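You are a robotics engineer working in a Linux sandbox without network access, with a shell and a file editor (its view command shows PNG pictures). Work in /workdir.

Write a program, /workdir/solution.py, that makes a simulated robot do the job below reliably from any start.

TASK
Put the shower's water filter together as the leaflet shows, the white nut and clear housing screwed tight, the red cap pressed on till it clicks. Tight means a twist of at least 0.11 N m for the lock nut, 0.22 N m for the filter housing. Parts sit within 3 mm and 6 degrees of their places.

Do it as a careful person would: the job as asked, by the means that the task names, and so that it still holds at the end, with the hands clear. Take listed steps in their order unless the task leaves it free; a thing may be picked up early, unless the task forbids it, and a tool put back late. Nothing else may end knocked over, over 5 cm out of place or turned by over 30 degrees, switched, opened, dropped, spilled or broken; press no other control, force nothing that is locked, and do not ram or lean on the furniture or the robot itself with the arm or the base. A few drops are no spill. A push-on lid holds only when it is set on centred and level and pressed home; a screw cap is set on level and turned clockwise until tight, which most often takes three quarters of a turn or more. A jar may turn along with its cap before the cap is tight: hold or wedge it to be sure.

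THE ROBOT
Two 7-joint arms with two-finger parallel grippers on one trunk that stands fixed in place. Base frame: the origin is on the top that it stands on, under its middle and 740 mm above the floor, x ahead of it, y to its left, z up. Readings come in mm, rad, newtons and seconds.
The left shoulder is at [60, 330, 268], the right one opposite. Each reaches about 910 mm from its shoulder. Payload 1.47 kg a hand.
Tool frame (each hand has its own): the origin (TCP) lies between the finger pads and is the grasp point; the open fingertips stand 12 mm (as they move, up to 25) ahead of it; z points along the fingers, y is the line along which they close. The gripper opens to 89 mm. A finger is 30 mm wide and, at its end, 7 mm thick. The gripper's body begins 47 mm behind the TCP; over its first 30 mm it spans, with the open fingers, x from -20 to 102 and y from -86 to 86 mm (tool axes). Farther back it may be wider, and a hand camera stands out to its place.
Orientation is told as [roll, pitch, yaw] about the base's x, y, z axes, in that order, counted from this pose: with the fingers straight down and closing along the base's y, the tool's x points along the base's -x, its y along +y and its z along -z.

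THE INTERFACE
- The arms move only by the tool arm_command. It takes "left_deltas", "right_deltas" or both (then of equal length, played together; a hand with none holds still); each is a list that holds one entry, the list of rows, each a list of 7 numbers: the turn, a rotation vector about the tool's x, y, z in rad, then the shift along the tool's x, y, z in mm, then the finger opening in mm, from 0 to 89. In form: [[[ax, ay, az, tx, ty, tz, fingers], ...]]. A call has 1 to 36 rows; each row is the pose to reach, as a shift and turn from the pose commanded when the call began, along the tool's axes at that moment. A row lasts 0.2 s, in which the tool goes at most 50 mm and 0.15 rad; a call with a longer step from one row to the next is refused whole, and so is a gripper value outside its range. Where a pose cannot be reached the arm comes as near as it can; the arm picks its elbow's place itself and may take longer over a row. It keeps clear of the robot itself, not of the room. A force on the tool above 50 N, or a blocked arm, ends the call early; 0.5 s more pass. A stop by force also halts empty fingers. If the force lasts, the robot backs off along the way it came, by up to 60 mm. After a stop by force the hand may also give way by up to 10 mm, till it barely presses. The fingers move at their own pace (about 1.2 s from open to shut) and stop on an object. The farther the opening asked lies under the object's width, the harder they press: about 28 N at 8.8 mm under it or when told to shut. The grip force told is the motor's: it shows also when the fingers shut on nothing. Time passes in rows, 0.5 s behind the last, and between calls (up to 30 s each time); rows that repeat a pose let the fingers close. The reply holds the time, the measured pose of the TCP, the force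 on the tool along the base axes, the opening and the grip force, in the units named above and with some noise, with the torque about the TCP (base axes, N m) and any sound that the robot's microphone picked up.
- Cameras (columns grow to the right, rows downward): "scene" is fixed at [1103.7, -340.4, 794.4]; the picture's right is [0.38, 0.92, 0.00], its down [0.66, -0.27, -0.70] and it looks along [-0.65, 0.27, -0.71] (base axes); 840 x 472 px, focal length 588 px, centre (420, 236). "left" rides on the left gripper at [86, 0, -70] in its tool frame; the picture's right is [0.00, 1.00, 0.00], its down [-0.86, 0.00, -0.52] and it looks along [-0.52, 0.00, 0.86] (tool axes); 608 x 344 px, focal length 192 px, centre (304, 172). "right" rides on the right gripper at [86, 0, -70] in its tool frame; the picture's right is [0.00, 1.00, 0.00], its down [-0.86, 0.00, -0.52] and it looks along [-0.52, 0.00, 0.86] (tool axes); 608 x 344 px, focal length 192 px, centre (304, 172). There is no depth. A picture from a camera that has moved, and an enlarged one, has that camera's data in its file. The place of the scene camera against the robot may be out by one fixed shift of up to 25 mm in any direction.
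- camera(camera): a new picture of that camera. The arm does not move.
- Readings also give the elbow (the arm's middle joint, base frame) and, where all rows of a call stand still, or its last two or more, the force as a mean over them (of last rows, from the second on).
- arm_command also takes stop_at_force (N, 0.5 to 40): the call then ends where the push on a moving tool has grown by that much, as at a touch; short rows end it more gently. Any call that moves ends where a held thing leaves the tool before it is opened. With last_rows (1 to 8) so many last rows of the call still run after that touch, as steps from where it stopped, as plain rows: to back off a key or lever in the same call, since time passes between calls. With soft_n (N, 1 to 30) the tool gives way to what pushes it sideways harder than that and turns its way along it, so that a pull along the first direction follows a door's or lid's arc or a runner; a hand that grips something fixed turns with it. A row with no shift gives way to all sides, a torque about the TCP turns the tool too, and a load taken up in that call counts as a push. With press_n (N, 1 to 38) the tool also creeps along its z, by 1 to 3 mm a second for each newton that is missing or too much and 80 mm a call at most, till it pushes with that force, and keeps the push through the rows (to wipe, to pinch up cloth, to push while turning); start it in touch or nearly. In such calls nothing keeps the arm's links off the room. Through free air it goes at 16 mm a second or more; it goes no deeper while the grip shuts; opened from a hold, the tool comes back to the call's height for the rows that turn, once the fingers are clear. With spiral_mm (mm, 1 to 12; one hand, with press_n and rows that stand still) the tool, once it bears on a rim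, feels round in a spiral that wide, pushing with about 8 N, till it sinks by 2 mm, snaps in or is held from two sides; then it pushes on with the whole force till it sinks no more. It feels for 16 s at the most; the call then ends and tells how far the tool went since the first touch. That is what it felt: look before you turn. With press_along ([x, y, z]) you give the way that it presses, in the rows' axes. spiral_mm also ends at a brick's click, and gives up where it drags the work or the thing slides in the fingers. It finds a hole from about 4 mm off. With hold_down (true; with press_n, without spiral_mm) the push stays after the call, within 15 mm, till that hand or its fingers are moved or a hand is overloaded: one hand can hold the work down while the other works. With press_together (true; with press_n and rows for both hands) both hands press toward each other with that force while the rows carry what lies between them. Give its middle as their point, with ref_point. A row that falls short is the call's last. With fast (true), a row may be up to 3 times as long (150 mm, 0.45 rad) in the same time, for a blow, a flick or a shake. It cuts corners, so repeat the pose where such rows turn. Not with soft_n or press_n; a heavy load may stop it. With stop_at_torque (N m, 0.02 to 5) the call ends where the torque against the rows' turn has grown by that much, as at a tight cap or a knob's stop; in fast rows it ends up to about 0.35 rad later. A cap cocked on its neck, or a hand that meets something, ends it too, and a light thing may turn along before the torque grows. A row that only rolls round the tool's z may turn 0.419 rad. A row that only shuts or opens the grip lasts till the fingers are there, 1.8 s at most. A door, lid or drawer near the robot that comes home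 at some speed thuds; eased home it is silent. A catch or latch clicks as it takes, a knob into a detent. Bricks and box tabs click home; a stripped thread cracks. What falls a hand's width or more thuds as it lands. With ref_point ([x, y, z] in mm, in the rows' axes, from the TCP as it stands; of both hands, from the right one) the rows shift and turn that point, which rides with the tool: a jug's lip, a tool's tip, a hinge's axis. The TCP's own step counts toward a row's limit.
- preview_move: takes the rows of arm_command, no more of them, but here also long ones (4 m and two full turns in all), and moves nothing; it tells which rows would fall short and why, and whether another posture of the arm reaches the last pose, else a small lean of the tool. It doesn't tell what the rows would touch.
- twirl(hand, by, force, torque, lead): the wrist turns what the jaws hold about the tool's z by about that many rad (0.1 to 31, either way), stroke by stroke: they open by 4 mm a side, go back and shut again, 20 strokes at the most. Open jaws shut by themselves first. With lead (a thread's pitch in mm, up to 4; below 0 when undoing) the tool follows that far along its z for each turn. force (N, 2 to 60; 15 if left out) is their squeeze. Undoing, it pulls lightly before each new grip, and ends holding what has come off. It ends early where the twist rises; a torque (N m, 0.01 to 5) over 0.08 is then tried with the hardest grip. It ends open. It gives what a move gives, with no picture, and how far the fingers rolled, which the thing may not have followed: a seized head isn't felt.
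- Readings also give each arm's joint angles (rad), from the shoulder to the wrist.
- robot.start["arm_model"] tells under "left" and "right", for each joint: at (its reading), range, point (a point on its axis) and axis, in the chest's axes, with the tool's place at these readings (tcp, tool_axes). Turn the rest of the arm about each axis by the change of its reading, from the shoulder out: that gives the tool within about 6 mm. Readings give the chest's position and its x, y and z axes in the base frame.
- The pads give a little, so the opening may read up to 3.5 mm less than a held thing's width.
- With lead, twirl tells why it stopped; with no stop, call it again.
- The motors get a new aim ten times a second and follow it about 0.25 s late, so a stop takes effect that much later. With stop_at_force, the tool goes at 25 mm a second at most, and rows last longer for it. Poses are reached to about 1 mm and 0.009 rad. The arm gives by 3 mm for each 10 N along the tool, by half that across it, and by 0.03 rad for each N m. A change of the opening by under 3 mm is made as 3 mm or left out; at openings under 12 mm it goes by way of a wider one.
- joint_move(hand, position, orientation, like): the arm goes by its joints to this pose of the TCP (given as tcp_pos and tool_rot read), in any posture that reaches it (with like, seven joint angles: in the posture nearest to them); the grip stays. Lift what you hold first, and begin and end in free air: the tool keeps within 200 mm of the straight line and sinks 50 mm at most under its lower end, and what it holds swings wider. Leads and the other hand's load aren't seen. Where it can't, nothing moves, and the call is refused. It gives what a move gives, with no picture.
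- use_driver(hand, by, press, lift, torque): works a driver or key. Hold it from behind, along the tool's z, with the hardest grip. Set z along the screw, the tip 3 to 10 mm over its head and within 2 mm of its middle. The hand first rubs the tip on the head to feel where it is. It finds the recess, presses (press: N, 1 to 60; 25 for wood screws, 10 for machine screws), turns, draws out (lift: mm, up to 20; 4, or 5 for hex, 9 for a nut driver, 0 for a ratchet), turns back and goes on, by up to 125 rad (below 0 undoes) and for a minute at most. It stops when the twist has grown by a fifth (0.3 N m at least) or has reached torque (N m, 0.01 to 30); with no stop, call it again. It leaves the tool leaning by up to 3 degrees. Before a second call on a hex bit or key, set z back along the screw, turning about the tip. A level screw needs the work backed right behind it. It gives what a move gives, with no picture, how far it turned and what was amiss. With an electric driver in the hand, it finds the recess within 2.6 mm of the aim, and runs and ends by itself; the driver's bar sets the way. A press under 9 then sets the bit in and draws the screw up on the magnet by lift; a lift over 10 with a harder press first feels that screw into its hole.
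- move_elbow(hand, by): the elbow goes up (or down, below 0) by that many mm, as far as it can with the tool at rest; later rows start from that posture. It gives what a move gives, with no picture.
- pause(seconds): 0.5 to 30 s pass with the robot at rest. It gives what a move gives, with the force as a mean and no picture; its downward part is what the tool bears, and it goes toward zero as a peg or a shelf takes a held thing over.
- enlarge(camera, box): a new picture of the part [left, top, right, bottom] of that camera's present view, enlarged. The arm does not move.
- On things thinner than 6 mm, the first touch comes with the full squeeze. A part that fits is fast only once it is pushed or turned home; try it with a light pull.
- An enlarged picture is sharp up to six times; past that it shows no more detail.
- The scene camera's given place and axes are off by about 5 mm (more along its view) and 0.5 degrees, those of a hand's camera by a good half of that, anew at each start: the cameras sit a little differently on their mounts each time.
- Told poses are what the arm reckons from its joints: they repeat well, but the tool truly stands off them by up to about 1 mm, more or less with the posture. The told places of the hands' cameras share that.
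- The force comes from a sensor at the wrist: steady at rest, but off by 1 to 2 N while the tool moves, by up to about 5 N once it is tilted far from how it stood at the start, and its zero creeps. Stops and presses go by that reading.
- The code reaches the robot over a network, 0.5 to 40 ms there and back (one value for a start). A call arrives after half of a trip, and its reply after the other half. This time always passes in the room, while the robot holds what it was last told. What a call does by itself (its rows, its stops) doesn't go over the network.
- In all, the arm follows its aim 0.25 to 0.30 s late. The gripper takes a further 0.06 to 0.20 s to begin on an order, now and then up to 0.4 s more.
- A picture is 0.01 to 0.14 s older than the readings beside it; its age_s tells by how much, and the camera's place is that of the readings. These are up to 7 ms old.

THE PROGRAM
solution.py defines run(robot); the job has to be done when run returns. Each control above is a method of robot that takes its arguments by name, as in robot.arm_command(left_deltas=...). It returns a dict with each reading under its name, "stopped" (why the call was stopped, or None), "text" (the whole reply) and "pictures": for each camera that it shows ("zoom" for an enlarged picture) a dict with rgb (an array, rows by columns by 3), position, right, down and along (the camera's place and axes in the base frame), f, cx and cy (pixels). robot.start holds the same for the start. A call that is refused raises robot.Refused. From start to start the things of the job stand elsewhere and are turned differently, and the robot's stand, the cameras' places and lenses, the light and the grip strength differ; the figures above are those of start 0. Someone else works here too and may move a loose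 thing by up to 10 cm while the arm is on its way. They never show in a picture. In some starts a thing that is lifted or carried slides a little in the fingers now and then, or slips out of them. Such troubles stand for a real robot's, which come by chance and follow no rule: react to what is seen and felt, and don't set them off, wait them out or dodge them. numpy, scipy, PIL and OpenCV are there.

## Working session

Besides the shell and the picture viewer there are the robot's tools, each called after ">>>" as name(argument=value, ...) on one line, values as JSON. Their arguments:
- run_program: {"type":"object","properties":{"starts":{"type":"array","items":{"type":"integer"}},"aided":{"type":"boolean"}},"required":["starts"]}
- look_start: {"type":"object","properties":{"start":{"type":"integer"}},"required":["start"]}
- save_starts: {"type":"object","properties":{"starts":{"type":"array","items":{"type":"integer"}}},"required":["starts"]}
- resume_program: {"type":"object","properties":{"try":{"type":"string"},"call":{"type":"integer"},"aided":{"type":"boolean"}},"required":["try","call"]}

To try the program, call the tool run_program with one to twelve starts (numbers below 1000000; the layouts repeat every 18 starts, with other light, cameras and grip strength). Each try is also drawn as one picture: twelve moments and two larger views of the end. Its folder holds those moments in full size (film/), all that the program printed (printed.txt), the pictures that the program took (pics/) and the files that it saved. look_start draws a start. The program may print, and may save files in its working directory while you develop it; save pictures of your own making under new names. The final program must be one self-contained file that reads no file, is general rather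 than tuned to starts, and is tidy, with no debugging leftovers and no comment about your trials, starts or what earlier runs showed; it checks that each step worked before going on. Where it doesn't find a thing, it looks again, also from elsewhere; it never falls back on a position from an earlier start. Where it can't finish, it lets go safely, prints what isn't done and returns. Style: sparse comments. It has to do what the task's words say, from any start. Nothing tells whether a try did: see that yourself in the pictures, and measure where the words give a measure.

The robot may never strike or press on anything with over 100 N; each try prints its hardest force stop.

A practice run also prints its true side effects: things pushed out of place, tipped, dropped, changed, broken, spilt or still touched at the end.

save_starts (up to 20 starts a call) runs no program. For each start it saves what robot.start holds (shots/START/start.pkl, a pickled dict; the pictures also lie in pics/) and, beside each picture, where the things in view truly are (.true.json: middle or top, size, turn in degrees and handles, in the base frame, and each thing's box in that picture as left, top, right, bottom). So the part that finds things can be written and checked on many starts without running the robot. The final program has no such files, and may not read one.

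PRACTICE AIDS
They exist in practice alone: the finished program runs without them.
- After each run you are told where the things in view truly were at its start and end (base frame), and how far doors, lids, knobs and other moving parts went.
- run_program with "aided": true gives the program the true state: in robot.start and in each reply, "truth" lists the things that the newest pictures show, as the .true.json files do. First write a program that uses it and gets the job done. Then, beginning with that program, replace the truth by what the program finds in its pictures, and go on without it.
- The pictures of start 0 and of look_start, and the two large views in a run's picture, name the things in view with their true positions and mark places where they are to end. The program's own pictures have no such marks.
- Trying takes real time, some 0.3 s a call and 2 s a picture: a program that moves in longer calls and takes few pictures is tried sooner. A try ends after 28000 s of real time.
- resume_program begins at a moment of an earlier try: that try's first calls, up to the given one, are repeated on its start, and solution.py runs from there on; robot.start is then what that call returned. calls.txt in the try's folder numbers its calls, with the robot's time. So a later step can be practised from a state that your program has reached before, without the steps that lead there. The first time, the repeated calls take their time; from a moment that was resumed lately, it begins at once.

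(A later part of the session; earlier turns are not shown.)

```bash
cd /workdir; ls; ls dev; wc -l src/*.py; cat src/a_head.py src/b_view.py
```

```text
__pycache__
dev
final.py
pics
runs
shots
solution.py
src
start0
acc.py
build.sh
data.py
e1.py
e10.py
e11.py
e12.py
e13.py
e14.py
e2.py
e3.py
e4.py
e5.py
e6.py
e7.py
e8.py
e9.py
ed.py
hook.py
lib0.py
lying.py
mont.py
rstat.py
seg.py
t1.py
t10.py
t11.py
t12.py
t13.py
t14.py
t15.py
t16.py
t17.py
t18.py
t19.py
t2.py
t20.py
t21.py
t3.py
t4.py
t5.py
t6.py
t7.py
t8.py
t9.py
v0.py
views.py
x1.py
x2.py
x3.py
  139 src/a_head.py
  232 src/b_view.py
  152 src/c_model.py
  210 src/d_rig.py
  593 src/e_job.py
 1326 total
"""Puts the shower filter together: ring, five layers, lock nut, housing, cap.

Units are mm, rad, N and N m, in the robot's base frame. Every part is round, so it
is found by matching its circles and its colour in pictures flattened onto level planes.
"""
from collections import namedtuple
from contextlib import suppress
from copy import copy

import cv2
import numpy as np
from scipy.optimize import least_squares
from scipy.spatial.transform import Rotation

HANDS = ('right', 'left')
UP = np.array([0.0, 0.0, 1.0])
TOOL_AT_ZERO = np.diag([-1.0, 1.0, -1.0])

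# circles: (radius, height over the foot). band: (inner radius, outer radius, height) of a
# patch whose colour is (lightness, red - green, blue - green), in logs against the table.
# least: the lowest score that counts as seen.
Shape = namedtuple('Shape', 'circles band colour least')
# Heights of the foot: mouth where it meets what it goes onto, rest where it is let go, seat
# when finished. depth: the fingers' ends over the foot. edges: circles for close measuring.
# sure: the lowest score at which it counts as being on the filter.
Part = namedtuple('Part', 'name radius height mouth rest seat opening width depth edges sure shape')
# Twists: seated ends the light turning, aim is tried for under the push, tight must be reached.
Thread = namedtuple('Thread', 'pitch grip_z opening push seated aim tight')
Stance = namedtuple('Stance', 'cost hand azimuth side')
Spot = namedtuple('Spot', 'xy doubt')


def layer(name, height, seat, sure, colour):
    shape = Shape([(6.4, height), (21.05, height)], (8.5, 20.5, height), colour, 0.17)
    edges = [(r, height) for r in (6.4, 19.45, 21.05)]
    return Part(name, 21.05, height, 137, seat, seat, 54, 41.7, 2.7 if height < 15 else 6, edges, sure, shape)


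BASE = 'water filter base'
FLANGE, TIP = (33.7, 5), (5.3, 137)
BOSS_TOP, RING_WALL, HOUSING_GRIP = 41.6, 26.4, 90
BASE_SHAPE = Shape([FLANGE, (28.4, 23), (23.6, BOSS_TOP), TIP], (10, 22, BOSS_TOP), (0.05, 0.02, 0.02), 0.11)
RING = Part('sealing ring', 28.7, 6, 50, 41.5, 24, 16, 4.7, 0.5, [(24.1, 3), (28.7, 3)], 0.22,
            Shape([(24.1, 3), (28.7, 3)], (25.4, 27.4, 3), (-1.25, -0.06, 0.04), 0.17))
NUT = Part('lock nut', 14.2, 16, 137, 134, 122, 42, 28.2, 5, [(6.1, 16), (14, 16)], 0.38,
           Shape([(6.1, 16), (14, 16)], (7.5, 13, 16), (0.12, 0.01, 0.02), 0.25))
HOUSING = Part('filter housing', 30, 138, 122, 39, 30, 76, 56.4, 72, [(10.45, 138)], 0.44,
               Shape([(10.45, 138), (26, 116), (29, 13)], (17, 25, 116), (-0.48, -0.12, 0.07), 0.11))
CAP = Part('dust cap', 13.4, 16, 168, 156, 155, 42, 26.6, 5, [(13.15, 16)], 0.3,
           Shape([(13.15, 16)], (0, 12, 16), (-0.55, 0.75, -0.03), 0.2))
LAYERS = [layer('steel strainer', 10, 42, 0.38, (-0.2, 0.0, 0.04)),
          layer('gold cartridge', 20, 52, 0.27, (-0.42, 0.25, -0.5)),
          layer('orange cartridge', 20, 72, 0.27, (-0.06, 0.16, -0.07)),
          layer('black cartridge', 20, 92, 0.2, (-1.14, -0.02, 0.06)),
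          layer('sediment pad', 10, 112, 0.32, (-0.04, -0.07, 0.16))]
PARTS = [RING, *LAYERS, NUT, HOUSING, CAP]
TINT = (-0.5, -0.15, 0.1)
# What shows of a part on its side: its colour, and cylinders (radius, from, to) along its axis.
FALLEN = {LAYERS[1].name: ((-0.35, 0.2, -0.55), [(21, -10, 10)]),
          LAYERS[2].name: ((-0.37, 0.53, -0.35), [(21, -10, 10)]),
          LAYERS[3].name: ((-0.85, 0.01, 0.06), [(21, -10, 10)]),
          NUT.name: ((0.05, 0.02, 0.02), [(14, -8, 8)]),
          CAP.name: ((-0.75, 0.77, -0.03), [(13.2, -8, 8)]),
          HOUSING.name: (TINT, [(27.5, -55, 53), (29, -69, -55), (10.5, 55, 69)])}
THREADS = {NUT.name: Thread(2, 156, 42, 19, 0.05, 0.17, 0.125),
           HOUSING.name: Thread(3, 135, 70, 28, 0.08, 0.31, 0.25)}

# At this lean the tube passes the palm, and the hand's camera looks straight down.
LEAN = 0.7
HIGH = 390
TABLE_MIDDLE = np.array([470.0, 0.0])
TRAY_FLOOR, TRAY_RIM, RACK_TOP = 4, 13, 11

# The leaflet is a tent: half its width, its front and back foot, and its ridge.
TENT_HALF, TENT_FOOT, TENT_RIDGE, TENT_TOP = 210, 96.5, 52, 265
TENT_DOUBT = 30
# Its drawings: across, share of the way up, colour.
DRAWINGS = [(-152, 0.47, (-0.75, 0.55, -0.3)), (-51, 0.48, (-1.2, 0.0, 0.05)),
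            (50, 0.47, (-0.7, -0.35, 0.4)), (151, 0.77, (-0.7, 0.25, -0.5)),
            (-49, 0.19, (-0.95, 0.75, 0.0)), (152, 0.16, (-0.85, 0.8, 0.0)),
            (50, 0.19, (-0.3, -0.08, 0.06)), (-152, 0.67, (-0.65, 0.0, 0.02))]
PAPER = (0.05, 0.04, -0.02)


class Failed(Exception):
    """The job cannot go on."""


class Retry(Exception):
    """This attempt at a part went wrong; another may work."""


def rotation(rpy):
    return Rotation.from_euler('xyz', rpy).as_matrix() @ TOOL_AT_ZERO


def turned(vector):
    return Rotation.from_rotvec(vector).as_matrix()


def heading(azimuth):
    return np.array([np.cos(azimuth), np.sin(azimuth), 0.0])


def leaning(azimuth, tilt):
    """Tool axes with the camera toward the azimuth and the fingers leaning that way."""
    x = np.cos(tilt) * heading(azimuth) + np.sin(tilt) * UP
    z = np.sin(tilt) * heading(azimuth) - np.cos(tilt) * UP
    return np.stack([x, np.cross(z, x), z], 1)


def wrap(angle):
    return (angle + np.pi) % (2 * np.pi) - np.pi


def lifted(circles, dz):
    return [(r, z + dz) for r, z in circles]


def raised(shape, dz):
    inner, outer, z = shape.band
    return shape._replace(circles=lifted(shape.circles, dz), band=(inner, outer, z + dz))


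def stack_shape(done):
    """The base with these parts on it."""
    if len(done) < 2:
        return BASE_SHAPE
    shape = raised(done[-1].shape, done[-1].seat)
    return shape._replace(circles=shape.circles + [FLANGE], least=0.11)


def stack_top(done):
    """The highest circles on the filter's axis."""
    if done and done[-1].seat + done[-1].height > TIP[1]:
        return lifted(done[-1].edges, done[-1].seat)
    return [TIP]


def tones(logs):
    return np.stack([logs.mean(-1), logs[..., 0] - logs[..., 1], logs[..., 2] - logs[..., 1]], -1)


def misfit(seen, colour):
    """Squared colour distance; about 1 is still the same colour."""
    slack = 0.09 + 0.3 * np.hypot(colour[1], colour[2])
    slacks = (0.6, slack, 0.035) if colour == TINT else (0.45, slack, slack)
    return (((seen - np.float32(colour)) / np.float32(slacks)) ** 2).sum(-1)


class View:
    """A picture with its camera."""

    def __init__(self, picture, white=None):
        self.rgb = picture['rgb']
        self.place = np.array(picture['position'], float)
        self.axes = np.array([picture['right'], picture['down'], picture['along']], float).T
        self.f = picture['f']
        self.centre = np.array([picture['cx'], picture['cy']], float)
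        self.size = np.array(self.rgb.shape[1::-1])
        self.white = self.table_colour() if white is None else white

    def pixels(self, points):
        local = (np.asarray(points, float) - self.place) @ self.axes
        return self.centre + self.f * local[..., :2] / np.maximum(local[..., 2:], 1)

    def on_plane(self, pixels, z):
        flat = (np.asarray(pixels, float) - self.centre) / self.f
        rays = self.axes[:, 2] + flat @ self.axes[:, :2].T
        return self.place + rays * (z - self.place[2]) / np.minimum(rays[..., 2:], -1e-3)

    def shows(self, points, border=0):
        pixels = self.pixels(points)
        return ((pixels > border) & (pixels < self.size - border)).all(-1)

    def table_colour(self):
        pixels = np.mgrid[2:self.size[0]:4, 2:self.size[1]:4].reshape(2, -1).T
        x, y, _ = self.on_plane(pixels, 0).T
        logs = np.log(self.rgb[pixels[:, 1], pixels[:, 0]] + 12.0)
        pale = np.ptp(logs, axis=1) < 0.4
        near = pale & (x > 50) & (x < 800) & (abs(y) < 400)
        logs = logs[near if near.sum() > 100 else pale]
        return np.median(logs[logs.mean(1) >= np.percentile(logs.mean(1), 30)], 0)

    def grid(self, centre, z, cells, step):
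        ticks = np.arange(-cells, cells + 1) * step
        x, y = np.meshgrid(centre[0] + ticks, centre[1] + ticks, indexing='ij')
        return np.stack([x, y, np.full_like(x, z)], -1)

    def plane(self, centre, z, cells, step):
        """Log colours on a level square, rows along x and columns along y."""
        pixels = (self.pixels(self.grid(centre, z, cells, step)) - 0.5).astype(np.float32)
        scale = step * self.f / np.linalg.norm([centre[0], centre[1], z] - self.place)
        image = cv2.GaussianBlur(self.rgb.astype(np.float32), (0, 0), max(0.8, 0.6 * scale))
        image = cv2.remap(image, pixels[..., 0], pixels[..., 1], cv2.INTER_LINEAR,
                          borderMode=cv2.BORDER_REPLICATE)
        return np.log(image + 12) - np.float32(self.white)

    def edges(self, centre, z, cells, step, by_tint=False):
        """Edge strength on a level square, times the cosine and the sine of twice the edge's normal."""
        logs = self.plane(centre, z, cells, step)
        if by_tint:
            logs = cv2.GaussianBlur(tones(logs), (0, 0), 1.5 / step) * np.float32([0.3, 4, 20])
        gx, gy = (cv2.Sobel(logs, -1, a, 1 - a, scale=1 / 8 / step) for a in (0, 1))
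        xx, xy, yy = (np.einsum('ijk,ijk->ij', a, b) / 3 for a, b in ((gx, gx), (gx, gy), (gy, gy)))
        weight = 1 / np.sqrt(xx + yy + 0.03 ** 2) / (np.sqrt(xx + yy) + 0.15)
        return (xx - yy) * weight, 2 * xy * weight

    def circle_scores(self, centre, circles, cells, step, samples=60):
        """For each axis position on a square, how well edges run along all the circles."""
        total = np.zeros((2 * cells + 1,) * 2, np.float32)
        for z in {z for _, z in circles}:
            radii = [r for r, height in circles if height == z]
            middle = cells + int(max(radii) / step) + 3
            even, odd = self.edges(centre, z, middle, step)
            for r in radii:
                score = np.zeros_like(total)
                for a in (np.arange(samples) + 0.3) * 2 * np.pi / samples:
                    i, j = (middle + round(r * f(a) / step) for f in (np.cos, np.sin))
                    window = np.s_[i - cells:i + cells + 1, j - cells:j + cells + 1]
                    score += float(np.cos(2 * a)) * even[window] + float(np.sin(2 * a)) * odd[window]
                total += np.log(np.maximum(score / samples, 0) + 0.05)
        return np.exp(total / len(circles)) - 0.05

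    def colour_penalty(self, centre, shape, cells=0, step=0.5):
        inner, outer, z = shape.band
        half = int(outer / step) + 1
        r = np.hypot(*np.mgrid[-half:half + 1, -half:half + 1]) * step
        band = np.float32((r >= inner) & (r <= outer))
        means = cv2.filter2D(self.plane(centre, z, cells + half, step), -1, band / band.sum())
        return 0.06 * np.minimum(misfit(tones(means[half:-half, half:-half]), shape.colour), 8)

    def fit(self, centre, circles, reach):
        """The best axis position within reach of the centre, and its score."""
        centre = np.array(centre[:2], float)
        for cells, step in ((round(reach / 0.4), 0.4), (6, 0.1)):
            scores = self.circle_scores(centre, circles, cells, step)
            centre += (np.array(np.unravel_index(scores.argmax(), scores.shape)) - cells) * step
        return centre, float(scores.max())

    def dark_side(self, centre, radius, z):
        """The direction in which something dark covers a level circle, or None."""
        light = self.plane(centre, z, 2 * radius, 0.5).mean(-1)
        ways = np.array([heading(angle)[:2] for angle in np.arange(72) * np.pi / 36])
        dark = ways[light[tuple(np.round(2 * radius * (1 + ways.T)).astype(int))] < np.median(light) - 0.7]
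        return np.arctan2(*dark.sum(0)[::-1]) if len(dark) > 6 else None

    def find(self, shapes, centre, reach, hidden=None):
        """Position and score of those named shapes that show within reach of the centre."""
        step = 1.0 if reach < 300 else 1.4
        cells = round(reach / step)
        spots = self.grid(centre, 0, cells, step)
        maps = {}
        for name, shape in shapes.items():
            score = self.circle_scores(centre, shape.circles, cells, step, 40)
            score -= self.colour_penalty(centre, shape, cells, step)
            faces = spots + UP * shape.band[2]
            score[~self.shows(faces, 4)] = -1
            if hidden is not None:
                score[self.within(faces, hidden)] = -1
            maps[name] = score
        found = {}
        while maps:
            name = max(maps, key=lambda key: maps[key].max())
            score = maps.pop(name)
            if score.max() < shapes[name].least:
                continue
            xy = spots[np.unravel_index(score.argmax(), score.shape)][:2]
            found[name] = xy, float(score.max())
            face = self.pixels(np.r_[xy, shapes[name].band[2]])
            for other, score in maps.items():
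                for point, gap in ((xy, 22), (self.on_plane(face, shapes[other].circles[0][1])[:2], 10)):
                    score[np.linalg.norm(spots[..., :2] - point, axis=-1) < gap] = -1
        return found

    def outlines(self, cylinders, middles, yaw):
        """For things on their sides: the lines of their outlines, as they show on the level of their middles."""
        along, eye = heading(yaw), (self.place - middles)[:, None]
        across = np.cross(along, eye)
        across /= np.linalg.norm(across, axis=-1, keepdims=True)
        arc = np.linspace(0.35, np.pi - 0.35, 6)[:, None]
        for radius, *ends in cylinders:
            lines = [np.linspace(*ends, 6)[:, None] * along + side * radius * across for side in (-1, 1)]
            for end, outward in zip(ends, (-1, 1)):
                bulge = np.cross(across, along) * np.sign(outward * (end - eye @ along))[..., None]
                lines.append(end * along + radius * (np.cos(arc) * across + np.sin(arc) * bulge))
            for line in lines:
                yield (middles[:, None] + line + (line - eye) * line[..., 2:] / (eye - line)[..., 2:])[..., :2]

    def fit_fallen(self, name, centre, reach, step, yaws, hidden=None):
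        """The best middle, yaw of the top, and score for a part on its side."""
        colour, cylinders = FALLEN[name]
        radius, cells, margin = cylinders[0][0], round(reach / step), round(100 / step)
        z = radius + TRAY_FLOOR / 2
        even, odd = self.edges(centre, z, cells + margin, step, colour == TINT)
        middles = self.grid(centre, z, cells, step)
        penalty = self.colour_penalty(centre, Shape([], (0, -0.7 * max(cylinders[0][1], -30), z + 0.6 * radius), colour, 0), cells, step)
        likely = (penalty < 0.12) & self.shows(middles, 4)
        if hidden is not None:
            likely &= ~self.within(middles, hidden)
        middles, penalty = middles[likely], penalty[likely]
        best = (centre[:2], 0, -1)
        for yaw in yaws if likely.any() else ():
            logs = []
            for line in self.outlines(cylinders, middles, yaw):
                cell = np.round(((line[:, 1:] + line[:, :-1]) / 2 - centre[:2]) / step) + cells + margin
                cell = tuple(np.clip(cell, 0, len(even) - 1).astype(int).transpose(2, 0, 1))
                twice = 2 * np.arctan2(*np.diff(line, axis=1).transpose(2, 0, 1))
                logs.append(np.log(np.maximum((np.cos(twice) * even[cell] - np.sin(twice) * odd[cell]).mean(1), 0) + 0.05))
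            score = np.exp(np.mean(logs, 0)) - 0.05 - penalty
            if score.max() > best[2]:
                best = (middles[score.argmax(), :2], yaw, float(score.max()))
        return best

    def find_fallen(self, name, centre, reach):
        long = name == HOUSING.name
        xy, yaw, _ = self.fit_fallen(name, centre, reach, 3.5 if long else 2, np.arange(0, np.pi * (1 + long), 0.09 if long else 0.13))
        return self.fit_fallen(name, xy, 6, 1, yaw + np.linspace(-0.12, 0.12, 13))

    def within(self, points, corners):
        """Which points lie inside the outline that the corners have in the picture."""
        mask = np.zeros(self.rgb.shape[:2], np.uint8)
        outline = np.clip(self.pixels(corners), -2e4, 2e4).astype(np.int32)
        cv2.fillConvexPoly(mask, cv2.convexHull(outline), 1)
        column, row = np.clip(self.pixels(points), 0, self.size - 1).astype(int).transpose(2, 0, 1)
        return mask[row, column] > 0

    def trays(self, centre, reach):
        """Outlines of the teal trays' rims."""
        step = 1.0 if reach < 300 else 2.0
        cells = round(reach / step)
        light, red, blue = tones(self.plane(centre, TRAY_RIM, cells, step)).transpose(2, 0, 1)
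        spots = self.grid(centre, TRAY_RIM, cells, step)
        teal = (red < -0.2) & (blue < -0.5 * red - 0.04) & (blue > -0.2) & (light > -1.3)
        teal = cv2.morphologyEx(np.uint8(teal & self.shows(spots)), cv2.MORPH_OPEN, np.ones((3, 3)))
        outlines = []
        for contour in cv2.findContours(teal, cv2.RETR_EXTERNAL, cv2.CHAIN_APPROX_SIMPLE)[0]:
            if cv2.contourArea(contour) * step ** 2 > 2500:
                hull = cv2.approxPolyDP(cv2.convexHull(contour), 1.0, True)[:, 0]
                outlines.append(spots[hull[:, 1], hull[:, 0], :2])
        return outlines

    def leaflet(self, centre, reach, step=6.0):
        """Position, yaw and score of the leaflet, from the drawings on its face."""
        cells, pad = round(reach / step), int(240 / step)
        marks = [(u, v, colour, 1 / len(DRAWINGS)) for u, v, colour in DRAWINGS]
        marks += [(u, v, PAPER, 1 / 36) for u in (-190, -108, -92, 0, 100, 190) for v in (0.22, 0.45, 0.72)]
        likeness = {}
        for v, colour in {mark[1:3] for mark in marks}:
            like = np.exp(-0.5 * misfit(tones(self.plane(centre, v * TENT_TOP, cells + pad, step)), colour))
            like *= self.shows(self.grid(centre, v * TENT_TOP, cells + pad, step))
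            likeness[v, colour] = cv2.dilate(like, np.ones((3, 3))) * 0.5 + like * 0.5
        best = (None, None, 0)
        for yaw in np.arange(0, 2 * np.pi, 0.04):
            score = 0
            for u, v, colour, weight in marks:
                back = v * (TENT_FOOT + TENT_RIDGE) - TENT_FOOT
                i, j, _ = pad + np.round((u * heading(yaw) + back * heading(yaw + np.pi / 2)) / step).astype(int)
                score = score + weight * likeness[v, colour][i:i + 2 * cells + 1, j:j + 2 * cells + 1]
            if score.max() > best[2]:
                cell = np.array(np.unravel_index(score.argmax(), score.shape))
                best = (centre[:2] + (cell - cells) * step, yaw, float(score.max()))
        return best


def tent_corners(spot, yaw):
    section = ((-TENT_FOOT, 0), (TENT_FOOT, 0), (TENT_RIDGE, TENT_TOP))
    return np.array([np.r_[spot, z] + u * heading(yaw) + v * heading(yaw + np.pi / 2)
                     for u in (-TENT_HALF, TENT_HALF) for v, z in section])
```

```bash
cd /workdir; cat src/c_model.py src/d_rig.py
```

```text
class Kinematics:
    """One arm's joints, for judging where it can reach."""

    REST = np.array([0, 0, 0, 2.2, 0, 0.6, 0])
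    WEIGHTS = np.array([1, 0.5, 1, 0.5, 0.7, 0.5, 0.35])

    def __init__(self, start, hand):
        model = start['arm_model'][hand]
        origin, chest = np.array(start['chest position']), np.array(start['chest axes'])
        self.at, self.limits = np.array(model['at']), np.array(model['range'])
        self.points = origin + np.array(model['point']) @ chest
        self.axes = np.array(model['axis']) @ chest
        self.axes /= np.linalg.norm(self.axes, axis=1)[:, None]
        self.tcp = origin + np.array(model['tcp']) @ chest
        self.tool = Rotation.from_matrix((np.array(model['tool_axes']) @ chest).T).as_matrix()
        self.shoulder = self.points[0, :2]
        # One arm is the other's mirror image, so its rolling joints count the other way.
        self.sense = np.sign(self.axes[0, 2])

    def bearing(self, point):
        dx, dy = point[:2] - self.shoulder
        return np.arctan2(dy, dx)

    def forward(self, joints):
        turns = turned(self.axes * (joints - self.at)[:, None])
        frame, shift = np.eye(3), np.zeros(3)
        points, axes = np.zeros((7, 3)), np.zeros((7, 3))
        for i in range(7):
            points[i], axes[i] = frame @ self.points[i] + shift, frame @ self.axes[i]
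            frame = frame @ turns[i]
            shift = points[i] - frame @ self.points[i]
        return frame @ self.tcp + shift, frame @ self.tool, points, axes

    def step(self, joints, pose, rest=None):
        """Joint angles nearer to the pose, drawn toward a rest posture if given, and the error before."""
        tcp, tool, points, axes = self.forward(joints)
        error = np.r_[(pose[:3] - tcp) / 200, Rotation.from_matrix(leaning(*pose[3:]) @ tool.T).as_rotvec()]
        jacobian = np.vstack([np.cross(axes, tcp - points).T / 200, axes.T])
        inverse = jacobian.T @ np.linalg.inv(jacobian @ jacobian.T + 2e-3 * np.eye(6))
        change = inverse @ error
        if rest is not None:
            change += 0.3 * (np.eye(7) - inverse @ jacobian) @ (rest - joints)
        low, high = self.limits.T
        change *= 0.4 / max(abs(change).max(), 0.4)
        return np.clip(joints + change, low + 0.03, high - 0.03), np.linalg.norm(error)

    def solve(self, pose):
        """Joint angles for a pose and how awkward they are, or None and infinity."""
        rest = self.REST + np.eye(7)[0] * self.sense * self.bearing(pose)
        joints = rest + np.eye(7)[6] * self.sense * wrap(self.bearing(pose) - pose[3])
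        for k in range(45):
            joints, error = self.step(joints, pose, rest if k < 12 else None)
            if error < 4e-3:
                slack = abs(joints - self.limits.T).min(0)
                return joints, np.sum(((joints - rest) * self.WEIGHTS) ** 2) + 3 * np.exp(-slack / 0.12).sum()
        return None, np.inf

    def links(self, joints):
        """Balls along the forearm, and along the outer half of the upper arm."""
        _, shoulder, _, elbow, wrist = self.forward(joints)[2][:5]
        return [np.array([np.r_[elbow + share * (end - elbow), 55] for share in shares])
                for end, shares in ((wrist, (0, 0.3, 0.6, 0.8)), (shoulder, (0.25, 0.5)))]


def fingertip(opening):
    """How far the fingertips stand ahead of the TCP."""
    return np.interp(opening, [0, 14, 28, 42, 50, 60, 75, 89], [24.3, 24.8, 24.8, 23.6, 22.7, 20.6, 17, 12])


def grip_pose(part, foot, azimuth, side):
    """The pose that holds a part standing at the foot. The ring is taken by its wall, on that side."""
    tip = fingertip(part.width)
    ahead = tip * np.sin(LEAN) - 15 * np.cos(LEAN) + 0.5
    above = tip * np.cos(LEAN) + 15 * np.sin(LEAN) + part.depth
    offset = above * UP - ahead * heading(azimuth) + side * RING_WALL * heading(azimuth + np.pi / 2)
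    return np.r_[foot + offset, azimuth, LEAN]


def hand_balls(pose, opening):
    """Balls (x, y, z, radius) that cover the fingers, hand, camera and wrist."""
    tip, half = fingertip(opening), opening / 2
    balls = [(x, half + 3.5, tip - back, 3.5) for x in (-12, -4, 4, 12) for back in (3, 10)]
    balls += [(x, half + 7, tip - back, 7) for x in (-9, 0, 9) for back in (20, 34)]
    balls += [(0, half + 16, tip - 52, 16), (0, half + 20, -62, 22), (0, 30, -70, 24), (0, 14, -105, 42)]
    balls += [(x, -y, z, r) for x, y, z, r in balls]
    balls += [(0, 0, -70, 24), (-36, 0, -105, 28), (50, 0, -75, 18), (82, 0, -72, 28), (0, 0, -150, 48), (0, 0, -200, 48)]
    balls += [(76 * np.cos(a), 76 * np.sin(a), -247, 58) for a in np.arange(8) * np.pi / 4]
    balls = np.array(balls)
    balls[:, :3] = pose[:3] + balls[:, :3] @ leaning(*pose[3:]).T
    return balls


def grip_balls(part, foot, azimuth, side):
    """The hand at a part, both open and shut on it."""
    pose = grip_pose(part, foot, azimuth, side)
    return np.vstack([hand_balls(pose, opening) for opening in (part.opening, part.width)])


def outside(points, outline):
    """Distance outside a convex outline; below zero inside it."""
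    sides = np.roll(outline, -1, 0) - outline
    normals = sides[:, ::-1] * [1, -1] / np.linalg.norm(sides, axis=1)[:, None]
    normals *= np.sign(((outline - outline.mean(0)) * normals).sum(1))[:, None]
    return ((points[..., None, :2] - outline) * normals).sum(-1).max(-1)


def gap(balls, across, top):
    """The least room between the balls and a thing of that height, given their level distances from it."""
    return (np.hypot(np.maximum(across, 0), np.maximum(balls[:, 2] - top, 0)) - balls[:, 3]).min()


class Table:
    """What is known to stand on the table."""

    def __init__(self, shoulders):
        self.spots, self.trays, self.tent, self.tallest = {}, [], None, 150
        self.posts = [(xy, 62, 340) for xy in shoulders] + [(np.mean(shoulders, 0), 48, 900)]

    def floor(self, xy):
        return TRAY_FLOOR if any(outside(xy, tray) < -8 for tray in self.trays) else 0

    def tent_gap(self, balls):
        """Room to the leaflet, taken as wider and deeper by the doubt about its place."""
        if self.tent is None:
            return np.inf
        spot, yaw = self.tent
        u, v = ((balls[:, :2] - spot) @ heading(yaw + turn)[:2] for turn in (0, np.pi / 2))
        z = balls[:, 2]
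        faces = [((sign * v - TENT_FOOT - TENT_DOUBT) * TENT_TOP + z * run) / np.hypot(TENT_TOP, run)
                 for sign, run in ((-1, TENT_FOOT + TENT_RIDGE), (1, TENT_FOOT - TENT_RIDGE))]
        section = np.maximum(np.max(faces + [z - TENT_TOP], 0), 0)
        return (np.hypot(section, np.maximum(abs(u) - TENT_HALF - TENT_DOUBT, 0)) - balls[:, 3]).min()

    def rim_gap(self, balls):
        return min((gap(balls, abs(outside(balls, tray) + 3.5) - 3.5, TRAY_RIM) for tray in self.trays), default=np.inf)

    def crowding(self, balls, ignore):
        """A cost that is near zero in the open, and 3 or more where the balls may touch something."""
        def post(xy, radius, top):
            return gap(balls, np.linalg.norm(balls[:, :2] - xy, axis=1) - radius, top)

        gaps = [(self.tent_gap(balls) - 8, 15), (self.rim_gap(balls), 1.5)]
        gaps += [(post(*each) - 5, 10) for each in self.posts]
        sizes = {part.name: (part.radius, part.height + RACK_TOP) for part in PARTS}
        for name, spot in self.spots.items():
            if name != ignore:
                radius, top = sizes.get(name, (35, 140))
                tall = top > 100
                gaps.append((post(spot.xy, radius + tall * spot.doubt, top) - 1 - 7 * tall, 2 + 8 * tall))
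        return sum(3 * np.exp(-room / scale) if room > 0 else 3 - 5 * room / scale for room, scale in gaps)


class Rig:
    """The arms and cameras. A pose is (x, y, z, azimuth, tilt)."""

    def __init__(self, robot):
        self.robot, self.reading = robot, robot.start
        self.arms = {hand: Kinematics(robot.start, hand) for hand in HANDS}
        self.table = Table([arm.shoulder for arm in self.arms.values()])
        self.first = {camera: View(picture) for camera, picture in robot.start['pictures'].items()}
        self.mounts = {hand: (self.tool(hand).T @ (self.first[hand].place - self.tcp(hand)),
                              self.tool(hand).T @ self.first[hand].axes) for hand in HANDS}
        self.mount_error = {}
        self.opening = dict.fromkeys(HANDS, 89)
        self.held = None
        self.heard = []

    def read(self, hand, key):
        return np.array(self.reading[f'{hand}_{key}'], float)

    def tcp(self, hand):
        return self.read(hand, 'tcp_pos')

    def tool(self, hand):
        return rotation(self.read(hand, 'tool_rot'))

    def pose(self, hand):
        x, y, z = self.tool(hand).T
        return np.r_[self.tcp(hand), np.arctan2(y[0], -y[1]), np.arctan2(x[2], -z[2])]

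    def rolled_to(self, hand, joint):
        """The azimuth of the upright hand at which its last joint is rolled that far clockwise."""
        return self.pose(hand)[3] + self.arms[hand].sense * self.read(hand, 'joint angles')[6] - joint

    def note(self, hand, reply):
        self.reading = reply
        if reply.get('heard'):
            self.heard.append(str(reply['heard']))
        if self.held and self.read(hand, 'gripper_width') < 0.45 * self.held.width:
            name, self.held = self.held.name, None
            raise Retry(f'the {name} slipped out of the fingers')
        if self.held and 'left the tool' in (reply['stopped'] or ''):
            self.command(hand, [[0] * 7] * 5)
            raise Retry(f'the {self.held.name} shifted in the fingers')
        return bool(reply['stopped'])

    def command(self, hand, rows, **options):
        """Plays rows; tells whether they were stopped."""
        rows = np.array(rows, float).tolist()
        self.opening[hand] = rows[-1][6]
        return self.note(hand, self.robot.arm_command(**{f'{hand}_deltas': [rows]}, **options))

    def grip(self, hand, opening):
        self.command(hand, [[0] * 6 + [opening]])

    def between(self, hand, poses, step, turn=0.13):
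        """Poses from the present one through the given ones, a step or a turn apart."""
        last, path = self.pose(hand), []
        for pose in poses:
            count = max(np.linalg.norm((pose - last)[:3]) / step, np.linalg.norm((pose - last)[3:]) / turn)
            count = int(np.ceil(count - 0.05))
            path += [last + (pose - last) * k / count for k in range(1, count + 1)]
            last = pose
        return path or [last]

    def rows(self, hand, path, opening):
        tcp, tool = self.tcp(hand), self.tool(hand)
        rows, last = [], np.zeros(3)
        for pose in path:
            turn = Rotation.from_matrix(tool.T @ leaning(*pose[3:])).as_rotvec()
            if np.linalg.norm(turn - last) > np.pi:
                turn *= 1 - 2 * np.pi / np.linalg.norm(turn)
            rows.append([*turn, *(tool.T @ (pose[:3] - tcp)), opening])
            last = turn
        return rows

    def unwound(self, hand, poses):
        """The same poses with their azimuths counted on from the present one."""
        poses = np.array(poses, float)
        now = self.pose(hand)[3]
        poses[:, 3] += now + wrap(poses[0, 3] - now) - poses[0, 3]
        return poses

    def move(self, hand, *poses, opening=None, step=42, touch=None):
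        """Goes straight through the poses; tells whether a force stopped it."""
        path = self.between(hand, self.unwound(hand, poses), step)
        if step > 10 and len(path) > 1:
            path.insert(-1, 0.2 * path[-2] + 0.8 * path[-1])
        options = {'stop_at_force': touch} if touch else {}
        opening = self.opening[hand] if opening is None else opening
        size = 36 if np.ptp(np.array(path)[:, 3]) < 5.5 else 24
        return any(self.command(hand, self.rows(hand, path[k:k + size], opening), **options)
                   for k in range(0, len(path), size))

    def settle(self, hand, pose):
        for _ in range(3):
            if np.linalg.norm(self.tcp(hand)[:2] - pose[:2]) < 0.45:
                return
            self.move(hand, pose)

    def can_follow(self, hand, poses):
        path = self.between(hand, self.unwound(hand, poses), 400, 0.6)
        rows = np.array(self.rows(hand, path, self.opening[hand])).tolist()
        return 'short' not in self.robot.preview_move(**{f'{hand}_deltas': [rows]})['text']

    def hanging(self):
        return self.held.depth if self.held else 0

    def cruise(self):
        return self.table.tallest + 55 + self.hanging()

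    def clears_leaflet(self, hand, poses):
        """Whether arm, hand and load stay clear of the leaflet, or at least come no nearer."""
        arm, joints, gaps = self.arms[hand], self.read(hand, 'joint angles'), []
        for pose in [self.pose(hand)] + self.between(hand, poses, 25, 0.15):
            joints = arm.step(joints, pose)[0]
            load = np.r_[pose[:2], pose[2] - self.hanging() - 10, 35]
            gaps.append(self.table.tent_gap(np.vstack([*arm.links(joints), hand_balls(pose, self.opening[hand]), load])))
        return min(gaps) > min(15, gaps[0] - 3)

    def travel(self, hand, goal, then=(), opening=None):
        """Goes over everything to the goal, in a posture that also reaches the poses after it.

        Tells whether it got there."""
        now = self.pose(hand)
        turn = wrap(goal[3] - now[3])
        for level in (self.cruise(), HIGH - 40 + self.hanging()):
            for spin in (turn, turn - np.copysign(2 * np.pi, turn))[:1 + (abs(turn) > 1)]:
                onward = [np.r_[pose[:3], now[3] + spin, pose[4]] for pose in (goal, *then)]
                way = [np.r_[pose[:2], max(pose[2], level), pose[3:]] for pose in (now, onward[0])] + onward
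                if self.clears_leaflet(hand, way) and self.can_follow(hand, way):
                    return self.arrive(hand, way[:3], opening)
        if any(self.arms[hand].solve(pose)[0] is None for pose in (goal, *then)):
            return False
        return self.swing(hand, goal) and self.can_follow(hand, [goal, *then]) and self.arrive(hand, [goal], opening)

    def arrive(self, hand, way, opening):
        if opening not in (None, self.opening[hand]) and way[0][2] > self.tcp(hand)[2] + 20:
            self.move(hand, way[0])
            way = way[:1] * 2 + way[1:]
        self.move(hand, *way, opening=opening)
        miss = self.pose(hand) - way[-1]
        return np.linalg.norm(miss[:3]) < 6 and abs(wrap(miss[3:])).max() < 0.05

    def inward(self, hand, pose, level):
        """That pose at a given height, drawn toward the shoulder as far as reach demands."""
        arm = self.arms[hand]
        for back in (0, 40, 80, 140, 200):
            high = np.r_[pose[:2], level, pose[3:]]
            high[:3] -= back * heading(arm.bearing(pose))
            joints, awkward = arm.solve(high)
            if joints is not None and joints[3] > 1.0:
                break
        return high, joints

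    def swing(self, hand, goal):
        """Changes posture by a joint move, high over the leaflet, to end above the goal."""
        level = HIGH + self.hanging()
        high, joints = self.inward(hand, goal, level)
        if joints is None:
            return False
        now = self.pose(hand)
        if now[2] < level - 10:
            self.move(hand, np.r_[now[:2], max(now[2], self.cruise()), now[3:]], self.inward(hand, now, level)[0])
        orientation = Rotation.from_matrix(leaning(*high[3:]) @ TOOL_AT_ZERO).as_euler('xyz')
        try:
            reply = self.robot.joint_move(hand=hand, position=high[:3].tolist(),
                                          orientation=orientation.tolist(), like=joints.tolist())
        except self.robot.Refused:
            return False
        return not self.note(hand, reply)

    def parking(self, hand):
        x, y = self.arms[hand].shoulder
        return np.array([x + 220, y + np.copysign(200, y), HIGH])

    def park(self, hand):
        place = self.parking(hand)
        if np.linalg.norm(self.tcp(hand) - place) > 30:
            self.travel(hand, np.r_[place, self.arms[hand].bearing(place), LEAN if self.held else 0])

    def park_both(self):
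        """From the start poses: both hands go up, then out to their sides."""
        paths = {}
        for hand in HANDS:
            now = self.pose(hand)
            paths[hand] = self.between(hand, [np.r_[now[:2], HIGH, now[3:]], np.r_[self.parking(hand), now[3:]]], 42)
        count = max(map(len, paths.values()))
        rows = {f'{hand}_deltas': [np.array(self.rows(hand, path + path[-1:] * (count - len(path)), 89)).tolist()]
                for hand, path in paths.items()}
        self.reading = self.robot.arm_command(**rows)

    def corrected(self, view, tool, error):
        view.place = view.place + tool @ error[:3]
        view.axes = turned(tool @ error[3:]) @ view.axes
        return view

    def look(self, camera, point, radius):
        """An enlarged picture of what lies within the radius of a point."""
        whole = copy(self.first[camera])
        if camera in HANDS:
            tool = self.tool(camera)
            whole.place = self.tcp(camera) + tool @ self.mounts[camera][0]
            whole.axes = tool @ self.mounts[camera][1]
        half = radius * whole.f / max((point - whole.place) @ whole.axes[:, 2], 50)
        half = np.minimum(max(half, 12) * whole.size / whole.size[1], whole.size / 2)
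        middle = np.clip(whole.pixels(point), half, whole.size - half)
        box = np.round(np.r_[middle - half, middle + half]).astype(int).tolist()
        view = View(self.robot.enlarge(camera=camera, box=box)['pictures']['zoom'], whole.white)
        return self.corrected(view, tool, self.mount_error[camera]) if camera in self.mount_error else view
```

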